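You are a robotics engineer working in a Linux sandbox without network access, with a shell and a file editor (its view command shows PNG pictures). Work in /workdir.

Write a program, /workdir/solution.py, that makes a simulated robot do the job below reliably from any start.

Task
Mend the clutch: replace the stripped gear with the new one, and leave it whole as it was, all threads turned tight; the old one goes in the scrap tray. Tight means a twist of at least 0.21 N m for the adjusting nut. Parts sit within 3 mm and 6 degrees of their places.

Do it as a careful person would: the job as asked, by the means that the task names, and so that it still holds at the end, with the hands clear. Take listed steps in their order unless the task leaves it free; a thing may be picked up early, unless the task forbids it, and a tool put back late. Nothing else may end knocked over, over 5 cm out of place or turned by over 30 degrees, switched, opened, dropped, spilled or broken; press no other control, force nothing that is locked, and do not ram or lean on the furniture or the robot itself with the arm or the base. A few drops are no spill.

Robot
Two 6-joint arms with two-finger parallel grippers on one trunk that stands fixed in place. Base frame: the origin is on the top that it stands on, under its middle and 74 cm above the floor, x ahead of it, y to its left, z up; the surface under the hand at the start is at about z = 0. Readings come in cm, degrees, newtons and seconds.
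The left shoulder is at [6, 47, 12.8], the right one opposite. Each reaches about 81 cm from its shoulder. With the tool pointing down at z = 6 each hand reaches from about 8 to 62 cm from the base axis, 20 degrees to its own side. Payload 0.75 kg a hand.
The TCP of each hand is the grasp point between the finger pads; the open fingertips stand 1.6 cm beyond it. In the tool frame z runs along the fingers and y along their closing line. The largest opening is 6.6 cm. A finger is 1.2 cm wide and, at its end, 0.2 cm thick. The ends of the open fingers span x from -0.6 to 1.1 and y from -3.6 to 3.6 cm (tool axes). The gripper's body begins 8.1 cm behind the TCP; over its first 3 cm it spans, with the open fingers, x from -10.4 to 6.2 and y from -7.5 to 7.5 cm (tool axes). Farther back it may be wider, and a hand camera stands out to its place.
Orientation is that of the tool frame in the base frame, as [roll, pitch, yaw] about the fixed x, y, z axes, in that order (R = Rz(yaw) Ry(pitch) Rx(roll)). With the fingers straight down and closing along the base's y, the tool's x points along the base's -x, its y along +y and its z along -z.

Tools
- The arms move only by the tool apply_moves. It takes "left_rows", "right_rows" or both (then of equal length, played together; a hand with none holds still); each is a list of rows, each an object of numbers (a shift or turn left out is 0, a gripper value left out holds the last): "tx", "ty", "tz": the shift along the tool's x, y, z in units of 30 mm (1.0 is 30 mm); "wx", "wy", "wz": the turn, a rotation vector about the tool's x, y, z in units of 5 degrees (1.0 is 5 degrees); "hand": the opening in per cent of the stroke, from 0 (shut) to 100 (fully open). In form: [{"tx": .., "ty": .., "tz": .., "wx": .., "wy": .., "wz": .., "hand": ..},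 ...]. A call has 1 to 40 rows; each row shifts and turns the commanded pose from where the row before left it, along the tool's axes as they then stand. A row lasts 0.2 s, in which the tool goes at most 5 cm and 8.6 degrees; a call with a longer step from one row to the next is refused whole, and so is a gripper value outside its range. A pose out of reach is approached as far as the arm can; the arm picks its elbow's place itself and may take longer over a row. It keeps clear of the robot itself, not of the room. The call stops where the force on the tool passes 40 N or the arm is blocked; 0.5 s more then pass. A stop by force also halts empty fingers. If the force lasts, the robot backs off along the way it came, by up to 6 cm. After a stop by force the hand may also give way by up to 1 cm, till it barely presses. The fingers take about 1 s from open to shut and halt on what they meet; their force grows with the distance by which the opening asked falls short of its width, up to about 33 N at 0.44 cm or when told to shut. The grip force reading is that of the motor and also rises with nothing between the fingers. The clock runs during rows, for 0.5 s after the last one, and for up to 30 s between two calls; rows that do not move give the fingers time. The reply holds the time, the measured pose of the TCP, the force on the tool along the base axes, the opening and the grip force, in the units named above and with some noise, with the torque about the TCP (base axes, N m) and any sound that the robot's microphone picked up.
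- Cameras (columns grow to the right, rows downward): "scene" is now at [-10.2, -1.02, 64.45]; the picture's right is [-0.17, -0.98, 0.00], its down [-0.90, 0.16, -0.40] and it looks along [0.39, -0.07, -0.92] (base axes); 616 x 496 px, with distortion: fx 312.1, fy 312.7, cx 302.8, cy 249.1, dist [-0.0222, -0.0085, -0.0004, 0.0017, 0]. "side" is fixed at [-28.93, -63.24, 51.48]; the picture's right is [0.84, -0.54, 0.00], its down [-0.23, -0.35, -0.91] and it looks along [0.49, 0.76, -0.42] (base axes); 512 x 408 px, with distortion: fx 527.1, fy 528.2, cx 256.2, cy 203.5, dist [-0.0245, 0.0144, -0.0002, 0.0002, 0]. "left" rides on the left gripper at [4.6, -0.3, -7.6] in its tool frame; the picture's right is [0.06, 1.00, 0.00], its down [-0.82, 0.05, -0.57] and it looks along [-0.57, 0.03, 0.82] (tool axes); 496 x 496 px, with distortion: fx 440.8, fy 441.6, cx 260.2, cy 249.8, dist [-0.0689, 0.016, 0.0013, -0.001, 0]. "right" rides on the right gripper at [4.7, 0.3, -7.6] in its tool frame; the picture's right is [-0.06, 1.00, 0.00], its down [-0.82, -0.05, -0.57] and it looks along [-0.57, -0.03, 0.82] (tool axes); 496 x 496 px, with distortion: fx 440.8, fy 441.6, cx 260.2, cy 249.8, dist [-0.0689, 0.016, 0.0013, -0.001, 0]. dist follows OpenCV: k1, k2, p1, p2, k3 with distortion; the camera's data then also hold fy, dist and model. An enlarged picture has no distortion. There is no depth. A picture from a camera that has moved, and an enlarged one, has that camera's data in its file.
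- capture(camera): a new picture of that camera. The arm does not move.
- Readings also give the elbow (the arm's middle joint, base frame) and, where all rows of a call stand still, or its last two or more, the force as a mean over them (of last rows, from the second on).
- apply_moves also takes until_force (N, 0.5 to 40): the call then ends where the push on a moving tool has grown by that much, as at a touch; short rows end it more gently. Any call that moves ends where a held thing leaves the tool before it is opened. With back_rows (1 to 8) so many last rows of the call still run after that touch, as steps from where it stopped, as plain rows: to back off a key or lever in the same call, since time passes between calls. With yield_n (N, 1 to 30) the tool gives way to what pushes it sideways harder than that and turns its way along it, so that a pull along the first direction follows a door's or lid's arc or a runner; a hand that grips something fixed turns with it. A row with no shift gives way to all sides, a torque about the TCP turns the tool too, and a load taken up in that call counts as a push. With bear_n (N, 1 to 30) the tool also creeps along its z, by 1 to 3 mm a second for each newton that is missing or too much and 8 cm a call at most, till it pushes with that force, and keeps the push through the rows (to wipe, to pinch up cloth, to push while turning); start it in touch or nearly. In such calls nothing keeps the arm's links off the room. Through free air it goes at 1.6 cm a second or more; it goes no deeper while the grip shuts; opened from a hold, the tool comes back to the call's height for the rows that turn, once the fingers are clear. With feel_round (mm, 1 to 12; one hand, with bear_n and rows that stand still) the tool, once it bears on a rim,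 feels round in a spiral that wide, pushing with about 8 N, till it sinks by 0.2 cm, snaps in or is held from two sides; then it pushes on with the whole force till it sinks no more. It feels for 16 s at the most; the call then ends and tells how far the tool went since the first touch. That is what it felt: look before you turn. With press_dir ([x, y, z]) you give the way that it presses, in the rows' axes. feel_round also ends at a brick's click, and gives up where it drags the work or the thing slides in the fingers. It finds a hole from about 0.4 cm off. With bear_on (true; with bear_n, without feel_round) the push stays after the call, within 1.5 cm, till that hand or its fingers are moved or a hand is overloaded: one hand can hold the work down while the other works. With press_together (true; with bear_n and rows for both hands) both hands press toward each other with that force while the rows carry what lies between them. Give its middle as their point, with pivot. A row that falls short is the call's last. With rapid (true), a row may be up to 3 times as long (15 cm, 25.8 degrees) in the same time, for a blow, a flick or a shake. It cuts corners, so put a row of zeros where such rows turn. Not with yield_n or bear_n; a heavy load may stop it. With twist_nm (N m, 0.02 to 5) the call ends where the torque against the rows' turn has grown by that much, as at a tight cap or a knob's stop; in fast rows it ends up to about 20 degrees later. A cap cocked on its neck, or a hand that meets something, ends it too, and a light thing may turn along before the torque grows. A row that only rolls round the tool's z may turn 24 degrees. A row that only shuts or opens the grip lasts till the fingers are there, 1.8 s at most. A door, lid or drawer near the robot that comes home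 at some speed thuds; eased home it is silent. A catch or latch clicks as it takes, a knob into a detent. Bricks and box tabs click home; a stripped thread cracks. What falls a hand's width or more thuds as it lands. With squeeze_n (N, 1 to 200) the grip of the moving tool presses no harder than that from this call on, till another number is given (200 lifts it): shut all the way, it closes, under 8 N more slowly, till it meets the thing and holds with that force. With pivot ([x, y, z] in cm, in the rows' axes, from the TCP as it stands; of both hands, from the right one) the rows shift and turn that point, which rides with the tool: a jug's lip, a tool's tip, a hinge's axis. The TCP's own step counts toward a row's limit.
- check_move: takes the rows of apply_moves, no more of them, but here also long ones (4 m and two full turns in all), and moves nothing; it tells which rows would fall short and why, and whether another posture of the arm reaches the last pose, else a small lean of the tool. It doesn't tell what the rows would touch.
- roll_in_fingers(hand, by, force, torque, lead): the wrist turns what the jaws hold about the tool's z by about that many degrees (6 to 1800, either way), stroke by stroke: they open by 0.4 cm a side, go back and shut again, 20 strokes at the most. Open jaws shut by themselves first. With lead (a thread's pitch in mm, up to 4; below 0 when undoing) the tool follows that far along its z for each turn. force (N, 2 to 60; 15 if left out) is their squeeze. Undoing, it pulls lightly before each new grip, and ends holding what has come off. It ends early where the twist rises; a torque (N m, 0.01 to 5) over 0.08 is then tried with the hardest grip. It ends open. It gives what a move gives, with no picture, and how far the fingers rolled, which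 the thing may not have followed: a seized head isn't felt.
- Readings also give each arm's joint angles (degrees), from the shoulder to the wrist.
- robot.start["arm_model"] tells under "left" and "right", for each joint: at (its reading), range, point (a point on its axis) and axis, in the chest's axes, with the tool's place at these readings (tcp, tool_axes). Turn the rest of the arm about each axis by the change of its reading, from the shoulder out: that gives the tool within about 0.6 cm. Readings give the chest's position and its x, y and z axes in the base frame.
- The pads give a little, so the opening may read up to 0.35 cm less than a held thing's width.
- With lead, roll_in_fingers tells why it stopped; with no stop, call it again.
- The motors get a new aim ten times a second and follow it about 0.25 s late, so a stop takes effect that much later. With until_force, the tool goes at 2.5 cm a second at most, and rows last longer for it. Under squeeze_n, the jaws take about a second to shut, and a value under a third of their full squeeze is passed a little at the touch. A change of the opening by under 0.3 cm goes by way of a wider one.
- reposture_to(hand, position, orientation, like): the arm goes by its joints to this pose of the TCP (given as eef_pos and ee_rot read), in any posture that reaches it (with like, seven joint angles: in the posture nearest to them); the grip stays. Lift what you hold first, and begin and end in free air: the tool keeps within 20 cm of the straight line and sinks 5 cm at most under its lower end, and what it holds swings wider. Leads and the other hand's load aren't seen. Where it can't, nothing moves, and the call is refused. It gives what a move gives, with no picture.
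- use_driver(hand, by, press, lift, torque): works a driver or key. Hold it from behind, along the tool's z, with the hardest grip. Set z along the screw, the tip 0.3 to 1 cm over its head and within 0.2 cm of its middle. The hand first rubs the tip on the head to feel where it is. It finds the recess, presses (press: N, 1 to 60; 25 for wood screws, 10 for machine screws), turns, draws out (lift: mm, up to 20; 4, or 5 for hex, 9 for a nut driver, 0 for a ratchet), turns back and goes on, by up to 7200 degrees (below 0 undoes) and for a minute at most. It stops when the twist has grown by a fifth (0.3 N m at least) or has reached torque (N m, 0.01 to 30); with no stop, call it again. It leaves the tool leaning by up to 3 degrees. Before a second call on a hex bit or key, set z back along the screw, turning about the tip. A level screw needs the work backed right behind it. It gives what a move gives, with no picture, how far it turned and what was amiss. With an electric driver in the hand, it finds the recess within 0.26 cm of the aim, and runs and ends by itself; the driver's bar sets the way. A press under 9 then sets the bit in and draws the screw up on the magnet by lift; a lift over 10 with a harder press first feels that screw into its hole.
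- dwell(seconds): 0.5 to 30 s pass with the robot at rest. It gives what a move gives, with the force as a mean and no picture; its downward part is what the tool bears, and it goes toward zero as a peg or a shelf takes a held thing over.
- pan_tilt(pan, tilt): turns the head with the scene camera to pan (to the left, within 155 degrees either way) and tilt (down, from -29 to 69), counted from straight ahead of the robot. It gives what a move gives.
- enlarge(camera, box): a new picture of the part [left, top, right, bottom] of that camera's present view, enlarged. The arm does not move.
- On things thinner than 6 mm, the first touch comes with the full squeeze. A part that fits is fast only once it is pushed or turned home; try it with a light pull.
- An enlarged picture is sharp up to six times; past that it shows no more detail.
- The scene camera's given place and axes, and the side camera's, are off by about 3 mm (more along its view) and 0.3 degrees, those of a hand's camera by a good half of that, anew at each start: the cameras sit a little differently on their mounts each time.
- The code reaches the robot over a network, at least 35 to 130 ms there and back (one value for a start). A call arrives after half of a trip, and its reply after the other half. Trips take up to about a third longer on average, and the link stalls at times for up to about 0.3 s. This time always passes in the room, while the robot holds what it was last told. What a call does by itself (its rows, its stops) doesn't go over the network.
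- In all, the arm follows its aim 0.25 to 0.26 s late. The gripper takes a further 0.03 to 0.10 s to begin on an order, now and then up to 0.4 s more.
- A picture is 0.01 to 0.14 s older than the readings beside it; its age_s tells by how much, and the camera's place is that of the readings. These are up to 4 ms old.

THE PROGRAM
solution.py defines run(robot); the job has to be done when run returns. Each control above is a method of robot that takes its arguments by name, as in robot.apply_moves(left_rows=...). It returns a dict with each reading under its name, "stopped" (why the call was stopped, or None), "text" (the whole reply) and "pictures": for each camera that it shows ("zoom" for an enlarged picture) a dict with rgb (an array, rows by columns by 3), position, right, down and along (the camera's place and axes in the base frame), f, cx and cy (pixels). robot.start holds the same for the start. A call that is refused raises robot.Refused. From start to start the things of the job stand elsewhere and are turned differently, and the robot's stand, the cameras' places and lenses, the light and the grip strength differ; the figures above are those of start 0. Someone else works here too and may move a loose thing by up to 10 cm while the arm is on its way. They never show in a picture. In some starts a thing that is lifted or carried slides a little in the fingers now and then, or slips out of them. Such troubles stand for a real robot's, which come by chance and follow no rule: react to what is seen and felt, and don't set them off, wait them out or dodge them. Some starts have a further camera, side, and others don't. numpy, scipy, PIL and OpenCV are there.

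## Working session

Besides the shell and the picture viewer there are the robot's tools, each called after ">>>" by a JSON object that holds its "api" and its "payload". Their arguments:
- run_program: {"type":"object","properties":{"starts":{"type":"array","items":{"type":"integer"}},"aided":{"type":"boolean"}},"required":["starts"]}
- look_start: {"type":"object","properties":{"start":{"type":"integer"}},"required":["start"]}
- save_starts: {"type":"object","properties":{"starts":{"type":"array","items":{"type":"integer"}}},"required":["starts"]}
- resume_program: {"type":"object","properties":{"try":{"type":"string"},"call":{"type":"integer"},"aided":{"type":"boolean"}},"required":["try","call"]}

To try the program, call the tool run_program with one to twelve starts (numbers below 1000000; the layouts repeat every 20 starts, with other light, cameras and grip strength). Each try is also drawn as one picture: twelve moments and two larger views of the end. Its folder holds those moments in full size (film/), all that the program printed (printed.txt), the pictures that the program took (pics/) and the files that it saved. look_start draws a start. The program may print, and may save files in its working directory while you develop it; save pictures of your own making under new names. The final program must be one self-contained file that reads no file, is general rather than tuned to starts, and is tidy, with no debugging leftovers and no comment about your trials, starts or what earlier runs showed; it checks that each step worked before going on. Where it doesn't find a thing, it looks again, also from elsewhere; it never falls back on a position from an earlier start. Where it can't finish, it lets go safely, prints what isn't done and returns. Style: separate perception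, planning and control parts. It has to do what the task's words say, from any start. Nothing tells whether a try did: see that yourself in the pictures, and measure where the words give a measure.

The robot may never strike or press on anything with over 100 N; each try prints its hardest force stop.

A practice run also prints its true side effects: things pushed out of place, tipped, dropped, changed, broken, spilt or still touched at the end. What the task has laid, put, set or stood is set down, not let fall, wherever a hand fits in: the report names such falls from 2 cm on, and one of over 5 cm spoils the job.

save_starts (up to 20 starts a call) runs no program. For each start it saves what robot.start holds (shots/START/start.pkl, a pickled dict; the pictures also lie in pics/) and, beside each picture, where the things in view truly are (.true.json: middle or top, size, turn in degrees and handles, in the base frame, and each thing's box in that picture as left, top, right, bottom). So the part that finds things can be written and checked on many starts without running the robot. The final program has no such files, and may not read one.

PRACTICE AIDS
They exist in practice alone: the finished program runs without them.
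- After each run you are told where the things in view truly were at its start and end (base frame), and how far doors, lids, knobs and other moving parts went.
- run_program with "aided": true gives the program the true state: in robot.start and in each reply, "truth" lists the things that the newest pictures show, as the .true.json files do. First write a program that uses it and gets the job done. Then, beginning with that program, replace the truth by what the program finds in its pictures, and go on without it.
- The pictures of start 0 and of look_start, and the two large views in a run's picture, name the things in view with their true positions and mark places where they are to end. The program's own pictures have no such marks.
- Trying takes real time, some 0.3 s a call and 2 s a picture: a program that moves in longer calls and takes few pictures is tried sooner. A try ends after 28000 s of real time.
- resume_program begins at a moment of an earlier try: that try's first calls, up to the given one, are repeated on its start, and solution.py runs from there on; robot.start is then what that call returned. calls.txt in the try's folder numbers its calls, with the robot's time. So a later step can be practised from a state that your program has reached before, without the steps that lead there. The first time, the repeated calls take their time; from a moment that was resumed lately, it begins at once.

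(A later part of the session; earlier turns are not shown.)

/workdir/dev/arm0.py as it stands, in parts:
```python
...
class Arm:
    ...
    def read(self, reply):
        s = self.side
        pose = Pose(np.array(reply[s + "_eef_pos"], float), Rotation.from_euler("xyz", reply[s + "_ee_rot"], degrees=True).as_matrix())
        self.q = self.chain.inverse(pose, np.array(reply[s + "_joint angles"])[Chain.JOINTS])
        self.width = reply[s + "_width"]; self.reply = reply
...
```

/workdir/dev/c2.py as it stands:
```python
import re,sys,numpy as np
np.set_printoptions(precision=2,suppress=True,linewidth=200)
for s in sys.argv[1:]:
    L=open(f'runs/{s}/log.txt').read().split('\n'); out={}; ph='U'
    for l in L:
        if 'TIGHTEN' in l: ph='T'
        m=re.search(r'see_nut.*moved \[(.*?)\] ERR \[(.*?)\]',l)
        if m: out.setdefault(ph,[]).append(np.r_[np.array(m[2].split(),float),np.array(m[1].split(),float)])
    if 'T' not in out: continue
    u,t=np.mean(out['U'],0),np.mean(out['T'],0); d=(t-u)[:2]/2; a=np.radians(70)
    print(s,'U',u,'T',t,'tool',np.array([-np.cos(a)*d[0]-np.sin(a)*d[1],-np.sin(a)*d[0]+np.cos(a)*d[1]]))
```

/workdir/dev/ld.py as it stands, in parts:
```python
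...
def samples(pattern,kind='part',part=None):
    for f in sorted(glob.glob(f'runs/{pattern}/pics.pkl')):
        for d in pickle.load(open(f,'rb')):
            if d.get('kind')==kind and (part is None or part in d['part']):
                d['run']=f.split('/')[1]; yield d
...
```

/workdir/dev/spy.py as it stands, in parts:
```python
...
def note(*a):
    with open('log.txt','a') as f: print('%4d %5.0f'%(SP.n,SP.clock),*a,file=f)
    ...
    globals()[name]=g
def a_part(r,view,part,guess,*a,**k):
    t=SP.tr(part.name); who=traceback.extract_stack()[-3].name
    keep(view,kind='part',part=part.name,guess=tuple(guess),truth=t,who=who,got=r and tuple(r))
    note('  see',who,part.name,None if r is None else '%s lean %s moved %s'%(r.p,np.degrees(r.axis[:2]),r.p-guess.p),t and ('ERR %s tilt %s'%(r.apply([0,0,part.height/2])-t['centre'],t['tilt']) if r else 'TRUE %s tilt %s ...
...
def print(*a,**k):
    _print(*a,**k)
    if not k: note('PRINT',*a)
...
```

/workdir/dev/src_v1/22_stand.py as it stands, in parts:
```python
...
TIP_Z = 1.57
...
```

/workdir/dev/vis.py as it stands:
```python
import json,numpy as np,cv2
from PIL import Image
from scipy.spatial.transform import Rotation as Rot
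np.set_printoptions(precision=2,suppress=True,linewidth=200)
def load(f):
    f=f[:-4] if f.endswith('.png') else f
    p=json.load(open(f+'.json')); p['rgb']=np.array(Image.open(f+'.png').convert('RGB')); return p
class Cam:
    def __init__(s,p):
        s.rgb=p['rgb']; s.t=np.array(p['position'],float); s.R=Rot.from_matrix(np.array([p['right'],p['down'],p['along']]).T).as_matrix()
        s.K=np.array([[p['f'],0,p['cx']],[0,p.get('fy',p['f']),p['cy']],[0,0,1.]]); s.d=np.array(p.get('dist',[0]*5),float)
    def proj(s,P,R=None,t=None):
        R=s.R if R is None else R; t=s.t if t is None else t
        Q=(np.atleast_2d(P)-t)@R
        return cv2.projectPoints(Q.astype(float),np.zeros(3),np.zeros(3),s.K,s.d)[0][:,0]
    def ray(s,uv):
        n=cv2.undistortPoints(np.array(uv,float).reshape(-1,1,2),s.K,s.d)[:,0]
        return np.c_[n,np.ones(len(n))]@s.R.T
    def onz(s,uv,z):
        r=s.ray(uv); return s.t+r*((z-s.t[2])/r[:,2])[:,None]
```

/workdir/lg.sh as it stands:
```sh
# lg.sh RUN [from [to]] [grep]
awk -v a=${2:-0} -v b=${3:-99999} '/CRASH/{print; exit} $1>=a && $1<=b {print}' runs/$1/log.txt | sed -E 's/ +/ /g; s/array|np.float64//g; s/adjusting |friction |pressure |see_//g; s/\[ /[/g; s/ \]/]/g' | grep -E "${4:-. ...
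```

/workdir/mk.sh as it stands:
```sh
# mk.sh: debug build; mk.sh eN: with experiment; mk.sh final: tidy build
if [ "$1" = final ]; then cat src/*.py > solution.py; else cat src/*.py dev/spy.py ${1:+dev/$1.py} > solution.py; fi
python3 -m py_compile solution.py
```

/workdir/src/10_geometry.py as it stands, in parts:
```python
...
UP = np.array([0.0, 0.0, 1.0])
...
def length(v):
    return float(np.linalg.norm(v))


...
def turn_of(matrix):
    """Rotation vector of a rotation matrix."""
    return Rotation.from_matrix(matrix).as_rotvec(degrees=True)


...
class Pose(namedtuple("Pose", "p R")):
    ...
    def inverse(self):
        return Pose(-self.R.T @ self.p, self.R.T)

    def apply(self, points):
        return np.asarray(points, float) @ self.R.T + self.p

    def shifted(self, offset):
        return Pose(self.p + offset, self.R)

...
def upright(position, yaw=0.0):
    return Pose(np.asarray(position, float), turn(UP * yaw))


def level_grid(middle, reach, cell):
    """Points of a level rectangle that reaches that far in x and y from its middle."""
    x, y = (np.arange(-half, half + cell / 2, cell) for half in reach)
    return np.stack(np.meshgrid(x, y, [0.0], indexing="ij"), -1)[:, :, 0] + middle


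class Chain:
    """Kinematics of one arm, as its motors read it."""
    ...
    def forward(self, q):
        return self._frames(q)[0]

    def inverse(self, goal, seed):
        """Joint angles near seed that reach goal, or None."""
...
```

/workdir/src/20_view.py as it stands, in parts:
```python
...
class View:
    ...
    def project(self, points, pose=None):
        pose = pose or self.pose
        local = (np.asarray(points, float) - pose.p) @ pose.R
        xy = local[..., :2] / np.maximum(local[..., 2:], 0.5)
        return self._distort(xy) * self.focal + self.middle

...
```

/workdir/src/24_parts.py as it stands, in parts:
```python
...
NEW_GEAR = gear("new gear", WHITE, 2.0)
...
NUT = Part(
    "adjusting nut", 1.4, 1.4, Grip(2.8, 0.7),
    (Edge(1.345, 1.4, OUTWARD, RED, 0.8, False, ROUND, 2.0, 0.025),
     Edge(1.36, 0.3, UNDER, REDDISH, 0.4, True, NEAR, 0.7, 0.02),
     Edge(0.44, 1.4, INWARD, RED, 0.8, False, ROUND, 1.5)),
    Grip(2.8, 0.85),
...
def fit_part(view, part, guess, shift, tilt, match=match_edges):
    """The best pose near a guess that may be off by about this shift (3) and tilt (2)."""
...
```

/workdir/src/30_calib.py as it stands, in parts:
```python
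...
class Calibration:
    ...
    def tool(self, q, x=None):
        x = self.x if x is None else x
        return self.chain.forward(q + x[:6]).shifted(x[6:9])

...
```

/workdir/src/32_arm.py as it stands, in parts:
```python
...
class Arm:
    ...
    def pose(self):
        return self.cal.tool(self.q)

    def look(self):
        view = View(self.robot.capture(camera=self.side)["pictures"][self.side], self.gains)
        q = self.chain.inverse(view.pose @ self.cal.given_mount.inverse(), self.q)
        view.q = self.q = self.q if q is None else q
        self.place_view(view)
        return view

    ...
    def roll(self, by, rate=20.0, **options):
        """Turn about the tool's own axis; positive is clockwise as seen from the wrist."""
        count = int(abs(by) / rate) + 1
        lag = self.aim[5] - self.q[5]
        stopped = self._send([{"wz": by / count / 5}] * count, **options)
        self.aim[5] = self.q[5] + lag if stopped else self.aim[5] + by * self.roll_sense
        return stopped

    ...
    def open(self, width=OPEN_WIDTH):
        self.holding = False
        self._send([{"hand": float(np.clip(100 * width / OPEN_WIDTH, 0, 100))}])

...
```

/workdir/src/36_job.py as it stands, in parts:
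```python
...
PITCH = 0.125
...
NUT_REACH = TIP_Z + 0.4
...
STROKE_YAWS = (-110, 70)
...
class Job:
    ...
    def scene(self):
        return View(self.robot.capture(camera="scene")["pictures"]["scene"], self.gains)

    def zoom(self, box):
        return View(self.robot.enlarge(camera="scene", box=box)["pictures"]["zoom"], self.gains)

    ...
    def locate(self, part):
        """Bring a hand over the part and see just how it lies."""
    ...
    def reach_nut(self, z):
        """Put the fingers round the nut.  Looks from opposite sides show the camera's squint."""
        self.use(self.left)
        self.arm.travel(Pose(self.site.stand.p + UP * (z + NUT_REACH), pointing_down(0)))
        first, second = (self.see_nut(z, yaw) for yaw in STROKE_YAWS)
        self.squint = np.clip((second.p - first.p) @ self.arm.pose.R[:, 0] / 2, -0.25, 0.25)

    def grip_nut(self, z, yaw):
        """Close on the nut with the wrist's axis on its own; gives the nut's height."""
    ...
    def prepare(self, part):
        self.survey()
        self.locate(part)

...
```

>>> {"api": "run_program", "payload": {"starts": [48,68,22,24,25,26], "aided": true}}

```text
start 48: the program ran to its end; ended at 1153 s after 634 calls; force stops 0; side effects: none; picture: runs/023_start48/film.png
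truly, at the start (base frame, cm): new gear middle [24.0, 27.2, 2.4], turned -90.0 degrees; friction disc middle [19.5, 2.0, 7.6], turned -90.0 degrees; pressure plate middle [19.5, 2.0, 8.5], turned -90.0 degrees; clutch spring middle [19.5, 2.0, 10.1], turned -90.0 degrees; adjusting nut middle [19.5, 2.0, 11.8], turned -90.0 degrees; stripped gear middle [19.5, 2.0, 6.7], turned -90.0 degrees; scrap tray top [22.7, -21.5, 0.4], turned -65.0 degrees; clutch leaflet middle [45.1, -1.9, 13.3], turned -86.0 degrees; peg board middle [19.5, 23.0, 1.1], turned -90.0 degrees; scrap tray middle [22.7, -21.5, 1.4], turned -65.0 degrees; gearbox stand middle [19.5, 2.0, 6.1], turned -90.0 degrees
truly, at the end (base frame, cm): new gear middle [19.5, 2.0, 6.7], turned -91.0 degrees; friction disc middle [19.5, 2.0, 7.6], turned -90.0 degrees; pressure plate middle [19.5, 2.0, 8.5], turned -91.0 degrees; clutch spring middle [19.5, 1.9, 10.1], turned -68.0 degrees; adjusting nut middle [19.5, 2.0, 11.8], turned 50.0 degrees; stripped gear middle [22.1, -21.3, 1.1], turned -91.0 degrees; scrap tray top [22.7, -21.5, 0.4], turned -65.0 degrees; scrap tray middle [22.7, -21.5, 1.4], turned -65.0 degrees; peg board middle [19.5, 23.0, 1.1], turned -90.0 degrees
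The clutch is mended, its nut is tight and the stripped gear is in the tray.

start 68: the program ran to its end; ended at 1133 s after 642 calls; force stops 0; side effects: none; picture: runs/023_start68/film.png
truly, at the start (base frame, cm): new gear middle [24.0, 27.2, 2.4], turned -90.0 degrees; friction disc middle [19.5, 2.0, 7.6], turned -90.0 degrees; pressure plate middle [19.5, 2.0, 8.5], turned -90.0 degrees; clutch spring middle [19.5, 2.0, 10.1], turned -90.0 degrees; adjusting nut middle [19.5, 2.0, 11.8], turned -90.0 degrees; stripped gear middle [19.5, 2.0, 6.7], turned -90.0 degrees; scrap tray top [22.7, -21.5, 0.4], turned -65.0 degrees; clutch leaflet middle [45.1, -1.9, 13.3], turned -86.0 degrees; peg board middle [19.5, 23.0, 1.1], turned -90.0 degrees; gearbox stand middle [19.5, 2.0, 6.1], turned -90.0 degrees; scrap tray middle [22.7, -21.5, 1.4], turned -65.0 degrees
truly, at the end (base frame, cm): new gear middle [20.4, 3.0, 6.7], turned -91.0 degrees; friction disc middle [20.4, 3.0, 7.6], turned -77.0 degrees; pressure plate middle [20.3, 3.0, 8.5], turned -78.0 degrees; clutch spring middle [20.4, 2.9, 10.1], turned -80.0 degrees; adjusting nut middle [20.3, 3.0, 11.8], turned -1.0 degrees; stripped gear middle [22.7, -21.0, 1.1], turned -81.0 degrees; scrap tray top [22.7, -21.5, 0.4], turned -65.0 degrees; scrap tray middle [22.7, -21.5, 1.4], turned -65.0 degrees; peg board middle [19.5, 23.0, 1.1], turned -90.0 degrees
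The clutch is mended, its nut is tight and the stripped gear is in the tray.

start 22: the program ran to its end; ended at 1086 s after 596 calls; force stops 0; side effects: none; picture: runs/023_start22/film.png
truly, at the start (base frame, cm): new gear middle [18.4, 13.0, 2.1], turned -120.0 degrees; friction disc middle [14.5, 7.0, 7.6], turned -90.0 degrees; pressure plate middle [14.5, 7.0, 8.5], turned -90.0 degrees; clutch spring middle [14.5, 7.0, 10.1], turned -90.0 degrees; adjusting nut middle [14.5, 7.0, 11.8], turned -90.0 degrees; stripped gear middle [14.5, 7.0, 6.7], turned -90.0 degrees; scrap tray top [14.1, -14.8, 0.4], turned -120.0 degrees; clutch leaflet middle [39.4, -1.3, 13.3], turned -86.0 degrees; gearbox stand middle [14.5, 7.0, 6.1], turned -90.0 degrees; scrap tray middle [14.1, -14.8, 1.4], turned -120.0 degrees; peg board middle [14.9, 29.9, 1.1], turned -87.0 degrees
truly, at the end (base frame, cm): new gear middle [14.6, 7.0, 6.7], turned -135.0 degrees; friction disc middle [14.5, 7.0, 7.6], turned -90.0 degrees; pressure plate middle [14.5, 7.0, 8.5], turned -90.0 degrees; clutch spring middle [14.5, 7.0, 10.1], turned -90.0 degrees; adjusting nut middle [14.5, 7.0, 11.8], turned -155.0 degrees; stripped gear middle [14.2, -14.2, 1.1], turned -89.0 degrees; scrap tray top [14.1, -14.8, 0.4], turned -120.0 degrees; peg board middle [14.9, 29.9, 1.1], turned -87.0 degrees; scrap tray middle [14.1, -14.8, 1.4], turned -120.0 degrees
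The clutch is mended, its nut is tight and the stripped gear is in the tray.

start 24: the program ran to its end; ended at 1135 s after 621 calls; force stops 0; side effects: none; picture: runs/023_start24/film.png
truly, at the start (base frame, cm): new gear middle [24.0, 27.2, 2.4], turned -90.0 degrees; friction disc middle [19.5, 2.0, 7.6], turned -90.0 degrees; pressure plate middle [19.5, 2.0, 8.5], turned -90.0 degrees; clutch spring middle [19.5, 2.0, 10.1], turned -90.0 degrees; adjusting nut middle [19.5, 2.0, 11.8], turned -90.0 degrees; stripped gear middle [19.5, 2.0, 6.7], turned -90.0 degrees; scrap tray top [18.2, -22.3, 0.4], turned -105.0 degrees; clutch leaflet middle [44.4, 4.5, 13.3], turned -82.0 degrees; peg board middle [19.5, 23.0, 1.1], turned -90.0 degrees; gearbox stand middle [19.5, 2.0, 6.1], turned -90.0 degrees; scrap tray middle [18.2, -22.3, 1.4], turned -105.0 degrees
truly, at the end (base frame, cm): new gear middle [19.5, 1.9, 6.7], turned -90.0 degrees; friction disc middle [19.6, 1.9, 7.6], turned -83.0 degrees; pressure plate middle [19.5, 1.9, 8.5], turned -90.0 degrees; clutch spring middle [19.6, 1.9, 10.1], turned -93.0 degrees; adjusting nut middle [19.5, 1.9, 11.8], turned 67.0 degrees; stripped gear middle [17.5, -22.1, 1.1], turned -90.0 degrees; scrap tray top [18.2, -22.3, 0.4], turned -105.0 degrees; peg board middle [19.5, 23.0, 1.1], turned -90.0 degrees; scrap tray middle [18.2, -22.3, 1.4], turned -105.0 degrees; clutch leaflet middle [44.4, 4.5, 13.3], turned -82.0 degrees
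The clutch is mended, its nut is tight and the stripped gear is in the tray.

start 25: the program ran to its end; ended at 2158 s after 916 calls; force stops 0; side effects: none; picture: runs/023_start25/film.png
truly, at the start (base frame, cm): new gear middle [24.0, 27.2, 2.4], turned -90.0 degrees; friction disc middle [19.5, 2.0, 7.6], turned -90.0 degrees; pressure plate middle [19.5, 2.0, 8.5], turned -90.0 degrees; clutch spring middle [19.5, 2.0, 10.1], turned -90.0 degrees; adjusting nut middle [19.5, 2.0, 11.8], turned -90.0 degrees; stripped gear middle [19.5, 2.0, 6.7], turned -90.0 degrees; scrap tray top [15.5, -23.3, 0.4], turned -74.0 degrees; peg board middle [19.5, 23.0, 1.1], turned -90.0 degrees; clutch leaflet middle [44.7, 3.0, 13.3], turned -88.0 degrees; gearbox stand middle [19.5, 2.0, 6.1], turned -90.0 degrees; scrap tray middle [15.5, -23.3, 1.4], turned -74.0 degrees
truly, at the end (base frame, cm): new gear middle [19.5, 2.0, 6.7], turned -90.0 degrees; friction disc middle [19.6, 2.0, 7.7], turned -89.0 degrees; pressure plate middle [4.0, -2.9, 0.6], turned -92.0 degrees; clutch spring middle [10.9, 6.7, 1.0], turned -90.0 degrees; adjusting nut middle [11.5, 0.2, 0.7], turned 130.0 degrees; stripped gear middle [15.1, -23.0, 1.1], turned -90.0 degrees; scrap tray top [15.6, -23.3, 0.4], turned -74.0 degrees; peg board middle [19.5, 23.0, 1.1], turned -90.0 degrees; scrap tray middle [15.6, -23.3, 1.4], turned -74.0 degrees
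pressure plate: it is not to be found
pressure plate: it is no longer where it was
pressure plate: it is not to be found
pressure plate: it is no longer where it was
pressure plate: it is not to be found
pressure plate: it is no longer where it was
pressure plate: it is not to be found
pressure plate: it is no longer where it was
pressure plate: it is no longer where it was
pressure plate: it is not to be found
pressure plate: it is no longer where it was
pressure plate: it is no longer where it was
Stopped: too many setbacks with the pressure plate. Not done: fit the pressure plate, fit the spring, fit and tighten the adjusting nut, check on the stripped gear.

start 26: the program ran to its end; ended at 1100 s after 616 calls; force stops 0; side effects: none; picture: runs/023_start26/film.png
truly, at the start (base frame, cm): new gear middle [21.7, 9.9, 1.2], turned 121.0 degrees; friction disc middle [14.5, 7.0, 7.6], turned -90.0 degrees; pressure plate middle [14.5, 7.0, 8.5], turned -90.0 degrees; clutch spring middle [14.5, 7.0, 10.1], turned -90.0 degrees; adjusting nut middle [14.5, 7.0, 11.8], turned -90.0 degrees; stripped gear middle [14.5, 7.0, 6.7], turned -90.0 degrees; scrap tray top [12.0, -12.9, 0.4], turned -66.0 degrees; clutch leaflet middle [41.8, 4.0, 13.3], turned -89.0 degrees; peg board middle [15.3, 29.3, 1.1], turned -75.0 degrees; gearbox stand middle [14.5, 7.0, 6.1], turned -90.0 degrees
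truly, at the end (base frame, cm): new gear middle [14.6, 6.9, 6.7], turned 165.0 degrees; friction disc middle [14.6, 6.9, 7.6], turned -91.0 degrees; pressure plate middle [14.6, 6.9, 8.5], turned -91.0 degrees; clutch spring middle [14.5, 6.8, 10.1], turned -91.0 degrees; adjusting nut middle [14.6, 6.9, 11.8], turned -7.0 degrees; stripped gear middle [11.5, -12.4, 1.1], turned -90.0 degrees; scrap tray top [12.0, -12.9, 0.4], turned -66.0 degrees; peg board middle [15.3, 29.3, 1.1], turned -75.0 degrees; clutch leaflet middle [41.8, 4.0, 13.3], turned -89.0 degrees; scrap tray middle [12.0, -12.9, 1.4], turned -66.0 degrees
The clutch is mended, its nut is tight and the stripped gear is in the tray.
```

```bash
cd /workdir
cat > dev/c7.py <<'E'
exec(open('dev/ld.py').read())
for r in sys.argv[1:]:
  for f in sorted(glob.glob(f'runs/{r}/pics.pkl')):
    last={}; out=[]
    for d in pickle.load(open(f,'rb')):
        if d.get('truth') and 'part' in d:
            c=np.array(d['truth']['centre']); p=last.get(d['part'])
            if p is not None and c[2]<3 and p[1][2]<3 and length(c-p[1])>2: out.append('%s %d-%d %s->%s %.1f'%(d['part'],p[0],d['n'],p[1],c,length(c-p[1])))
            last[d['part']]=(d['n'],c if d.get('who')!='see_held' else c+[0,0,9])
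    if out: print(f.split('/')[1],out)
E
python3 dev/c7.py '015*' '017*' '02[03]*' '022_start22'; sh lg.sh 023_start68 0 999 'stand|SQUINT|WRING|UNSCREW|TIGHTEN' | cut -c1-120; python3 dev/c2.py 023_start68 | cut -c1-150 | head -40
```

```text
015_start8 ['friction disc 298-315 [ 5.9 26.1  0.3]->[17.7 -7.9  0.3] 36.0']
017_start11 ['pressure plate 252-378 [27.7 24.8  0.6]->[35.4 22.1  0.6] 8.2']
020_start12 ['pressure plate 410-424 [15.5 -1.5  0.6]->[17.3  2.3  1.3] 4.3']
020_start14 ['new gear 323-342 [31.5  8.1  1.4]->[12.9  0.   0.7] 20.3']
023_start25 ['pressure plate 248-389 [10.9 -6.7  0.6]->[ 4.  -2.9  0.6] 7.9']
022_start22 ['friction disc 312-315 [34.2 33.3  0.3]->[43.3 34.5  0.3] 9.2']
 31 83 UNSCREW 
 38 92 SQUINT -0.06
 161 294 stand None ([20.4, 3.0, 6.1], -81.0, 0)
 163 296 stand None ([20.4, 3.0, 6.1], -81.0, 0)
 165 299 stand None ([20.4, 3.0, 6.1], -81.0, 0)
 167 303 stand (([20.39, 2.79, 0.]), (10.1)) ([20.4, 3.0, 6.1], -81.0, 0)
 190 347 stand (([20.4 , 2.71, 0.]), (10.2)) ([20.4, 3.0, 6.1], -81.0, 0)
 312 579 stand None ([20.4, 3.0, 6.1], -81.0, 0)
 347 643 stand None ([20.4, 3.0, 6.1], -81.0, 0)
 349 646 stand (([20.33, 2.67, 0.]), (10.2)) ([20.4, 3.0, 6.1], -81.0, 0)
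 367 672 stand (([20.38, 2.7 , 0.]), (10.2)) ([20.4, 3.0, 6.1], -81.0, 0)
 459 837 TIGHTEN 
 466 848 SQUINT -0.09
 631 1101 WRING 0.29978543295327026 0.043557749194988525
 636 1110 stand (([20.36, 2.74, 0.]), (9.8)) ([20.3, 3.0, 6.1], -81.0, 0)
023_start68 U [-0.15 -0.2   0.02  0.02  0.03 -0.  ] T [ 0.06 -0.19  0.01  0.03  0.08  0.  ] tool [-0.04 -0.09]
```

```bash
cd /workdir && python3 - <<'E'
exec(open('dev/ld.py').read())
for d in samples('023_start68','part','nut'):
    if d['who']=='see_nut' and d['n']<160: print(d['n'],d['truth']['centre'],d['truth']['yaw'],d['got'][0])
E
sh lg.sh 023_start68 38 100 'shut|roll' | cut -c1-130 | head -21; cat dev/c1.py
```

```text
35 [19.5, 2.0, 11.8] -90.0 [19.35  1.81 11.1 ]
38 [19.5, 2.0, 11.8] -90.0 [19.6   1.85 11.1 ]
41 [19.5, 2.0, 11.8] -90.0 [19.35  1.82 11.1 ]
49 [19.5, 2.0, 11.8] 88.0 [19.35  1.81 11.16]
56 [19.6, 2.1, 11.9] -93.0 [19.45  1.86 11.22]
63 [19.6, 2.1, 12.0] 87.0 [19.42  1.9  11.28]
70 [19.7, 2.2, 12.0] -92.0 [19.53  1.97 11.34]
79 [19.8, 2.3, 12.1] 87.0 [19.65  2.11 11.4 ]
85 [20.0, 2.4, 12.2] -94.0 [19.83  2.23 11.46]
93 [20.1, 2.6, 12.2] 87.0 [19.91  2.38 11.53]
101 [20.2, 2.7, 12.3] -94.0 [20.04  2.55 11.58]
110 [20.2, 2.7, 12.3] 86.0 [20.07  2.51 11.64]
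121 [20.2, 2.7, 12.4] -93.0 [20.05  2.54 11.71]
128 [20.2, 2.8, 12.5] 87.0 [20.05  2.55 11.76]
135 [20.4, 3.0, 12.5] -93.0 [20.22  2.74 11.83]
142 [20.4, 3.0, 12.5] 89.0 [20.2   2.78 11.88]
151 [20.4, 3.0, 12.5] -91.0 [20.22  2.81 11.93]
 40 96 roll 179 [19.43 1.75 12.88] lean [0.05 0.46] q6 -37 F [-0.3 2.8 -1.9] Tz 0.04 w 4.22
 45 102 shut [19.46 1.8 13.09] lean [0.47 0.73] q6 -37 F [-0.6 5.1 0.3] Tz 0.02 w 2.62 33.0
 46 105 roll -180 [19.43 1.63 13.11] lean [0.27 0.27] q6 142 F [2.8 -5.7 -0.2] Tz -0.05 w 2.62
 48 109 roll 180 [19.38 1.84 13.07] lean [0.28 0.8] q6 -37 F [0.7 -0.6 -0.1] Tz 0.01 w 4.22
 52 113 shut [19.46 1.82 12.98] lean [0.52 0.6] q6 -38 F [2.1 -5.6 2.8] Tz 0.01 w 2.62 33.4
 53 116 roll -180 [19.49 1.7 13.05] lean [0.36 0.24] q6 142 F [2.8 -5.3 -0.1] Tz -0.06 w 2.62
 55 120 roll 180 [19.35 1.88 13.05] lean [0.06 0.78] q6 -37 F [1.4 -3.2 0.] Tz -0.02 w 4.22
 59 125 shut [19.56 1.88 13.24] lean [0.61 0.25] q6 -37 F [1.3 -2.7 -0.8] Tz 0.01 w 2.62 33.4
 60 128 roll -180 [19.47 1.7 13.26] lean [0.6 -0.29] q6 143 F [2.2 -9. 1.4] Tz -0.07 w 2.62
 62 132 roll 181 [19.46 1.96 13.18] lean [0.64 0.34] q6 -37 F [0.4 -0.1 -0.6] Tz 0.04 w 4.22
 66 137 shut [19.57 1.98 13.19] lean [0.82 0.27] q6 -37 F [1.8 -3.6 1.4] Tz -0.03 w 2.62 32.6
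 67 140 roll -180 [19.54 1.7 13.26] lean [0.86 -0.4] q6 142 F [3.2 -6.4 -1.] Tz -0.03 w 2.62
 69 144 roll 180 [19.4 1.94 13.17] lean [0.7 0.21] q6 -37 F [-0.2 -0.6 -0.3] Tz 0.04 w 4.22
 75 152 shut [19.66 1.98 13.16] lean [0.67 0.44] q6 -37 F [1.3 0.5 0.6] Tz 0.02 w 2.62 32.9
 76 155 roll -180 [19.72 1.87 13.2] lean [0.64 0.13] q6 142 F [4.3 -6.6 -0.4] Tz -0.06 w 2.62
 78 158 roll 180 [19.5 2.05 13.16] lean [0.35 0.46] q6 -38 F [1.5 -3.1 0.4] Tz -0.01 w 4.22
 81 162 shut [19.77 2.14 13.47] lean [1.42 0.15] q6 -38 F [2. -5.4 0.] Tz -0.01 w 2.62 33.2
 82 165 roll -180 [19.84 2.02 13.52] lean [1.6 -0.16] q6 142 F [4.5 -7.5 -0.6] Tz -0.04 w 2.62
 84 169 roll 180 [19.7 2.14 13.48] lean [1.18 0.12] q6 -38 F [1.6 -4.2 1.] Tz -0.03 w 4.22
 89 175 shut [19.96 2.29 13.33] lean [0.66 -0.09] q6 -38 F [2.6 -2.8 0.1] Tz 0.0 w 2.62 33.0
 90 178 roll -180 [19.96 2.19 13.35] lean [0.71 -0.44] q6 141 F [1.3 -3.2 -1.4] Tz -0.05 w 2.62
import re,sys,numpy as np
np.set_printoptions(precision=2,suppress=True,linewidth=200)
for s in sys.argv[1:]:
    L=open(f'runs/{s}/log.txt').read().split('\n'); prev=None; out={}; ph='U'
    for l in L:
        if 'TIGHTEN' in l: ph='T'
        m=re.search(r'(shut|nudge|roll -?\d+) \[(.*?)\] lean \[(.*?)\] q6 (\S+) .* w (\S+)',l)
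        if not m: continue
        p=np.r_[np.array(m[2].split(),float),np.array(m[3].split(),float)]
        if m[1].startswith('roll') and abs(int(m[1][5:]))>170: out.setdefault(ph+('g' if float(m[5])<3 else 'o'),[]).append(p-prev)
        prev=p
    print(s,prev[:2])
    for k,v in out.items(): print('  ',k,len(v),np.mean(v,0),np.std(v,0))
```

```bash
cd /workdir && cat > dev/e14.py <<'E'

def main(robot):
    job=Job(robot); job.prepare(NEW_GEAR); arm=job.left; site=job.site; home=site.stand
    whole=job.scene(); c=whole.project(np.vstack([level_grid(home.p,(8,10),2).reshape(-1,3),home.p+UP*14])); box=np.clip([c.min(0),c.max(0)],0,whole.size-1).astype(int).ravel().tolist()
    S=[home]
    def watch(tag):
        v=job.zoom(box); s=_see_stand(v,S[0]); S[0]=s or S[0]
        h=arm.look(); g=upright(arm.pose.p-UP*NUT_REACH); f=fit_part(h,NUT,g,(.15,.15,.2),(1,1)); rel=(arm.pose.inverse()@f.pose).p
        hs=_see_stand(h,site.stand)
        note('W',tag,'base',s and np.r_[(s.p-home.p)[:2],turn_of(s.R)[2]],'tip',arm.pose.apply(UP*TIP_Z)-home.p,'rel',rel,'Fz',arm.force[2])
    job.locate(NUT); z=11.1; job.reach_nut(z)
    shut=arm.shut
    def sh(w): watch('pre '); shut(w); watch('shut')
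    arm.shut=sh
    for k in range(6):
        z=job.grip_nut(z,STROKE_YAWS[0])+PITCH/2
        arm.roll(-90,rate=15); watch('half'); arm.roll(-90,rate=15); watch('roll'); arm.open(4.2); watch('open')
E
sed -i 's/^def a_part/_see_stand=see_stand\ndef a_part/' dev/spy.py; sh mk.sh e14
```

```text
(no output)
```

>>> {"api": "run_program", "payload": {"starts": [68], "aided": true}}

```text
start 68: the program ran to its end; ended at 187 s after 159 calls; force stops 0; side effects: none; picture: runs/024_start68/film.png
truly, at the start (base frame, cm): new gear middle [24.0, 27.2, 2.4], turned -90.0 degrees; friction disc middle [19.5, 2.0, 7.6], turned -90.0 degrees; pressure plate middle [19.5, 2.0, 8.5], turned -90.0 degrees; clutch spring middle [19.5, 2.0, 10.1], turned -90.0 degrees; adjusting nut middle [19.5, 2.0, 11.8], turned -90.0 degrees; stripped gear middle [19.5, 2.0, 6.7], turned -90.0 degrees; scrap tray top [22.7, -21.5, 0.4], turned -65.0 degrees; clutch leaflet middle [45.1, -1.9, 13.3], turned -86.0 degrees; peg board middle [19.5, 23.0, 1.1], turned -90.0 degrees; gearbox stand middle [19.5, 2.0, 6.1], turned -90.0 degrees; scrap tray middle [22.7, -21.5, 1.4], turned -65.0 degrees
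truly, at the end (base frame, cm): new gear middle [24.0, 27.2, 2.4], turned -90.0 degrees; friction disc middle [19.9, 2.3, 7.7], turned -87.0 degrees; pressure plate middle [19.9, 2.3, 8.5], turned -87.0 degrees; clutch spring middle [19.9, 2.3, 10.1], turned -87.0 degrees; adjusting nut middle [19.9, 2.3, 12.2], turned -93.0 degrees; stripped gear middle [19.9, 2.3, 6.7], turned -87.0 degrees; scrap tray top [22.7, -21.5, 0.4], turned -65.0 degrees; gearbox stand middle [19.9, 2.3, 6.1], turned -87.0 degrees; peg board middle [19.5, 23.0, 1.1], turned -90.0 degrees; clutch leaflet middle [45.1, -1.9, 13.3], turned -86.0 degrees; scrap tray middle [22.7, -21.5, 1.4], turned -65.0 degrees
```

```bash
cd /workdir && sh lg.sh 024_start68 0 999 ' W |SQUINT|cal' | tail -33 | cut -d' ' -f4-
```

```text
cal 4 True [0.39 -0.35 0.34 -1.34 1.15 1.68 0.39 -0.61 0. 0.02 0.1 -0.16]
cal 5 True [0.44 -0.3 0.44 -1.38 1.01 1.73 0.4 -0.56 0.08 0.02 0.1 -0.16]
SQUINT -0.07
W pre base [0.05 0.06 0.19] tip [-0.21 0.28 11.62] rel [-0.23 0.13 2.07] Fz -0.2
W shut base [0.05 0.07 0.2] tip [-0.09 0.27 11.61] rel [-0.27 0.02 2.09] Fz -0.2
W half base [0.06 0.08 0.18] tip [-0.24 0.03 11.63] rel [-0.26 -0. 2.07] Fz 2.6
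W roll base [0.05 0.07 0.22] tip [0. -0.11 11.67] rel [-0.26 0.01 2.09] Fz 0.1
W open base [0.05 0.07 0.22] tip [0.03 -0.16 11.6] rel [-0.28 0.05 2.] Fz 0.3
W pre base [0.05 0.07 0.21] tip [-0.21 0.15 11.61] rel [-0.15 0.07 2.05] Fz 1.1
W shut base [0.05 0.07 0.21] tip [-0.12 0.16 11.6] rel [-0.17 -0. 2.06] Fz 0.2
W half base [0.06 0.08 0.2] tip [-0.14 -0.01 11.63] rel [-0.17 0. 2.03] Fz -1.3
W roll base [0.08 0.1 0.45] tip [0.06 -0.04 11.67] rel [-0.18 -0.01 2.03] Fz 0.9
W open base [0.08 0.1 0.45] tip [-0.04 0.07 11.64] rel [-0.11 -0.09 2.01] Fz -1.2
W pre base [0.08 0.1 0.46] tip [-0.24 0.28 11.47] rel [-0.18 0.15 1.83] Fz 0.4
W shut base [0.08 0.1 0.46] tip [-0.06 0.25 11.49] rel [-0.22 -0.01 1.87] Fz 0.2
W half base [0.09 0.11 0.45] tip [-0.18 0.07 11.54] rel [-0.22 0.01 1.85] Fz -0.1
W roll base [0.13 0.14 0.86] tip [0.07 -0.05 11.54] rel [-0.24 0.01 1.84] Fz -0.9
W open base [0.12 0.14 0.87] tip [-0.02 0.18 11.52] rel [-0.1 -0.17 1.84] Fz -1.5
W pre base [0.12 0.14 0.87] tip [-0.14 0.33 11.76] rel [-0.2 0.16 2.06] Fz 0.9
W shut base [0.12 0.14 0.87] tip [0.01 0.33 11.76] rel [-0.29 -0. 2.09] Fz 0.3
W half base [0.13 0.15 0.86] tip [-0.17 0.1 11.79] rel [-0.25 0.03 2.04] Fz -8.9
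W roll base [0.32 0.3 2.66] tip [0.26 0.07 11.79] rel [-0.31 0.04 2.06] Fz 1.0
W open base [0.32 0.3 2.66] tip [0.18 0.2 11.8] rel [-0.19 -0.1 2.05] Fz -0.4
W pre base [0.32 0.3 2.66] tip [0.02 0.49 11.81] rel [-0.2 0.15 2.04] Fz -0.7
W shut base [0.32 0.3 2.64] tip [0.17 0.5 11.79] rel [-0.26 0.02 2.06] Fz 0.0
W half base [0.33 0.31 2.65] tip [0.04 0.26 11.84] rel [-0.23 0.03 2.02] Fz 2.9
W roll base [0.4 0.37 3.37] tip [0.34 0.18 11.85] rel [-0.28 0.02 2.08] Fz 0.9
W open base [0.4 0.37 3.38] tip [0.3 0.31 11.85] rel [-0.14 -0.07 2.01] Fz 0.3
W pre base [0.4 0.37 3.37] tip [0.18 0.52 11.73] rel [-0.19 0.1 1.87] Fz 1.9
W shut base [0.41 0.37 3.38] tip [0.21 0.48 11.7] rel [-0.17 0. 1.92] Fz -0.3
W half base [0.41 0.38 3.36] tip [0.18 0.29 11.76] rel [-0.17 0.02 1.88] Fz 1.0
W roll base [0.41 0.37 3.38] tip [0.38 0.24 11.76] rel [-0.2 0.02 1.9] Fz -0.1
W open base [0.41 0.38 3.49] tip [0.3 0.47 11.77] rel [-0.03 -0.16 1.84] Fz 1.5
```

```bash
cd /workdir && sh lg.sh 024_start68 28 100 ' W pre| W open|see nut|on_shaft|roll 1|settle|stand|shut \[' | cut -c1-150; python3 - <<'E'
exec(open('dev/ld.py').read())
st=pickle.load(open('shots/8/start.pkl','rb')); ch=Chain(st,'left')
print('tcp off axis',(ch.points[5]-ch.tool.p)@ch.tool.R, ch.axes[5]@ch.tool.R)
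x=[d for d in samples('024_start68','cal')][-1]['x']
for d in samples('024_start68','move'):
    if 38<d['n']<100: print(d['n'],ch.forward(d['path'][-1]+x[:6]).shifted(x[6:9]).apply(UP*TIP_Z),ch.forward(d['q1']+x[:6]).shifted(x[6:9]).apply(UP*TIP_Z))
E
```

```text
 32 82 see on_shaft nut [19.55 1.74 11.1] lean [-0. 0.] moved [0.03 0.01 -0.] ERR [0.05 -0.26 -0.] tilt 0
 35 88 roll 110 [19.57 1.64 12.97] lean [0.25 0.16] q6 -37 F [-0.2 2.3 -1.8] Tz 0.01 w 4.22
 36 88 see nut nut [19.36 1.78 11.1] lean [0.01 0.01] moved [-0.16 0.05 0.] ERR [-0.14 -0.22 0.] tilt 0
 39 92 see nut nut [19.57 1.84 11.1] lean [-0. -0.] moved [0.05 0.11 0.] ERR [0.07 -0.16 0.] tilt 0
 41 95 roll 179 [19.56 1.69 13.] lean [0.2 0.29] q6 -37 F [-1. 4.3 -2.] Tz -0.02 w 4.22
 42 95 see nut nut [19.35 1.79 11.1] lean [-0.01 0.01] moved [-0.17 0.06 0.] ERR [-0.15 -0.21 0.] tilt 0
 48 101 W pre base [0.05 0.06 0.19] tip [-0.21 0.28 11.62] rel [-0.23 0.13 2.07] Fz -0.2
 49 103 shut [19.49 1.86 13.2] lean [-0.07 0.72] q6 -38 F [1.8 -1.9 -0.2] Tz -0.02 w 2.62 33.3
 60 109 W open base [0.05 0.07 0.22] tip [0.03 -0.16 11.6] rel [-0.28 0.05 2.] Fz 0.3
 62 112 roll 180 [19.31 1.89 13.14] lean [-0.21 0.87] q6 -37 F [-0.7 -0.5 -0.5] Tz 0.0 w 4.22
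 63 112 see nut nut [19.34 1.79 11.16] lean [0.01 0.] moved [-0.04 -0.07 -0.] ERR [-0.16 -0.21 0.06] tilt 0
 69 122 settle 6 [-0.02 0.07 -0.06]
 71 122 W pre base [0.05 0.07 0.21] tip [-0.21 0.15 11.61] rel [-0.15 0.07 2.05] Fz 1.1
 72 123 shut [19.43 1.78 13.16] lean [0.6 -0.08] q6 -37 F [1.6 -4.8 0.2] Tz -0.02 w 2.62 33.2
 83 129 W open base [0.08 0.1 0.45] tip [-0.04 0.07 11.64] rel [-0.11 -0.09 2.01] Fz -1.2
 85 133 roll 180 [19.34 1.88 13.19] lean [0.49 0.18] q6 -37 F [0.4 -2.3 0.9] Tz 0.01 w 4.22
 86 133 see nut nut [19.37 1.79 11.22] lean [-0. -0.] moved [0. -0.05 0.] ERR [-0.13 -0.21 0.02] tilt 0
 90 136 W pre base [0.08 0.1 0.46] tip [-0.24 0.28 11.47] rel [-0.18 0.15 1.83] Fz 0.4
 91 138 shut [19.48 1.84 13.04] lean [1.08 0.05] q6 -37 F [2.8 -7.6 0.2] Tz 0.0 w 2.62 33.5
tcp off axis [-0.  -0.  -9.5] [-0. -0. -1.]
42 [19.4   1.86 11.44] [19.6   1.7  11.47]
43 [19.4   1.86 11.47] [19.49  1.92 11.47]
44 [19.4   1.86 11.47] [19.44  1.78 11.64]
45 [19.4   1.86 11.64] [19.4   1.89 11.68]
63 [19.39  1.85 11.59] [19.47  1.83 11.45]
64 [19.39  1.85 11.6 ] [19.36  1.81 11.46]
65 [19.39  1.85 11.6 ] [19.38  1.88 11.35]
66 [19.39  1.85 11.6 ] [19.36  1.79 11.65]
67 [19.39  1.85 11.65] [19.37  1.93 11.63]
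68 [19.39  1.85 11.63] [19.41  1.78 11.66]
86 [19.42  1.86 11.62] [19.46  1.87 11.48]
87 [19.42  1.86 11.66] [19.39  1.87 11.53]
```

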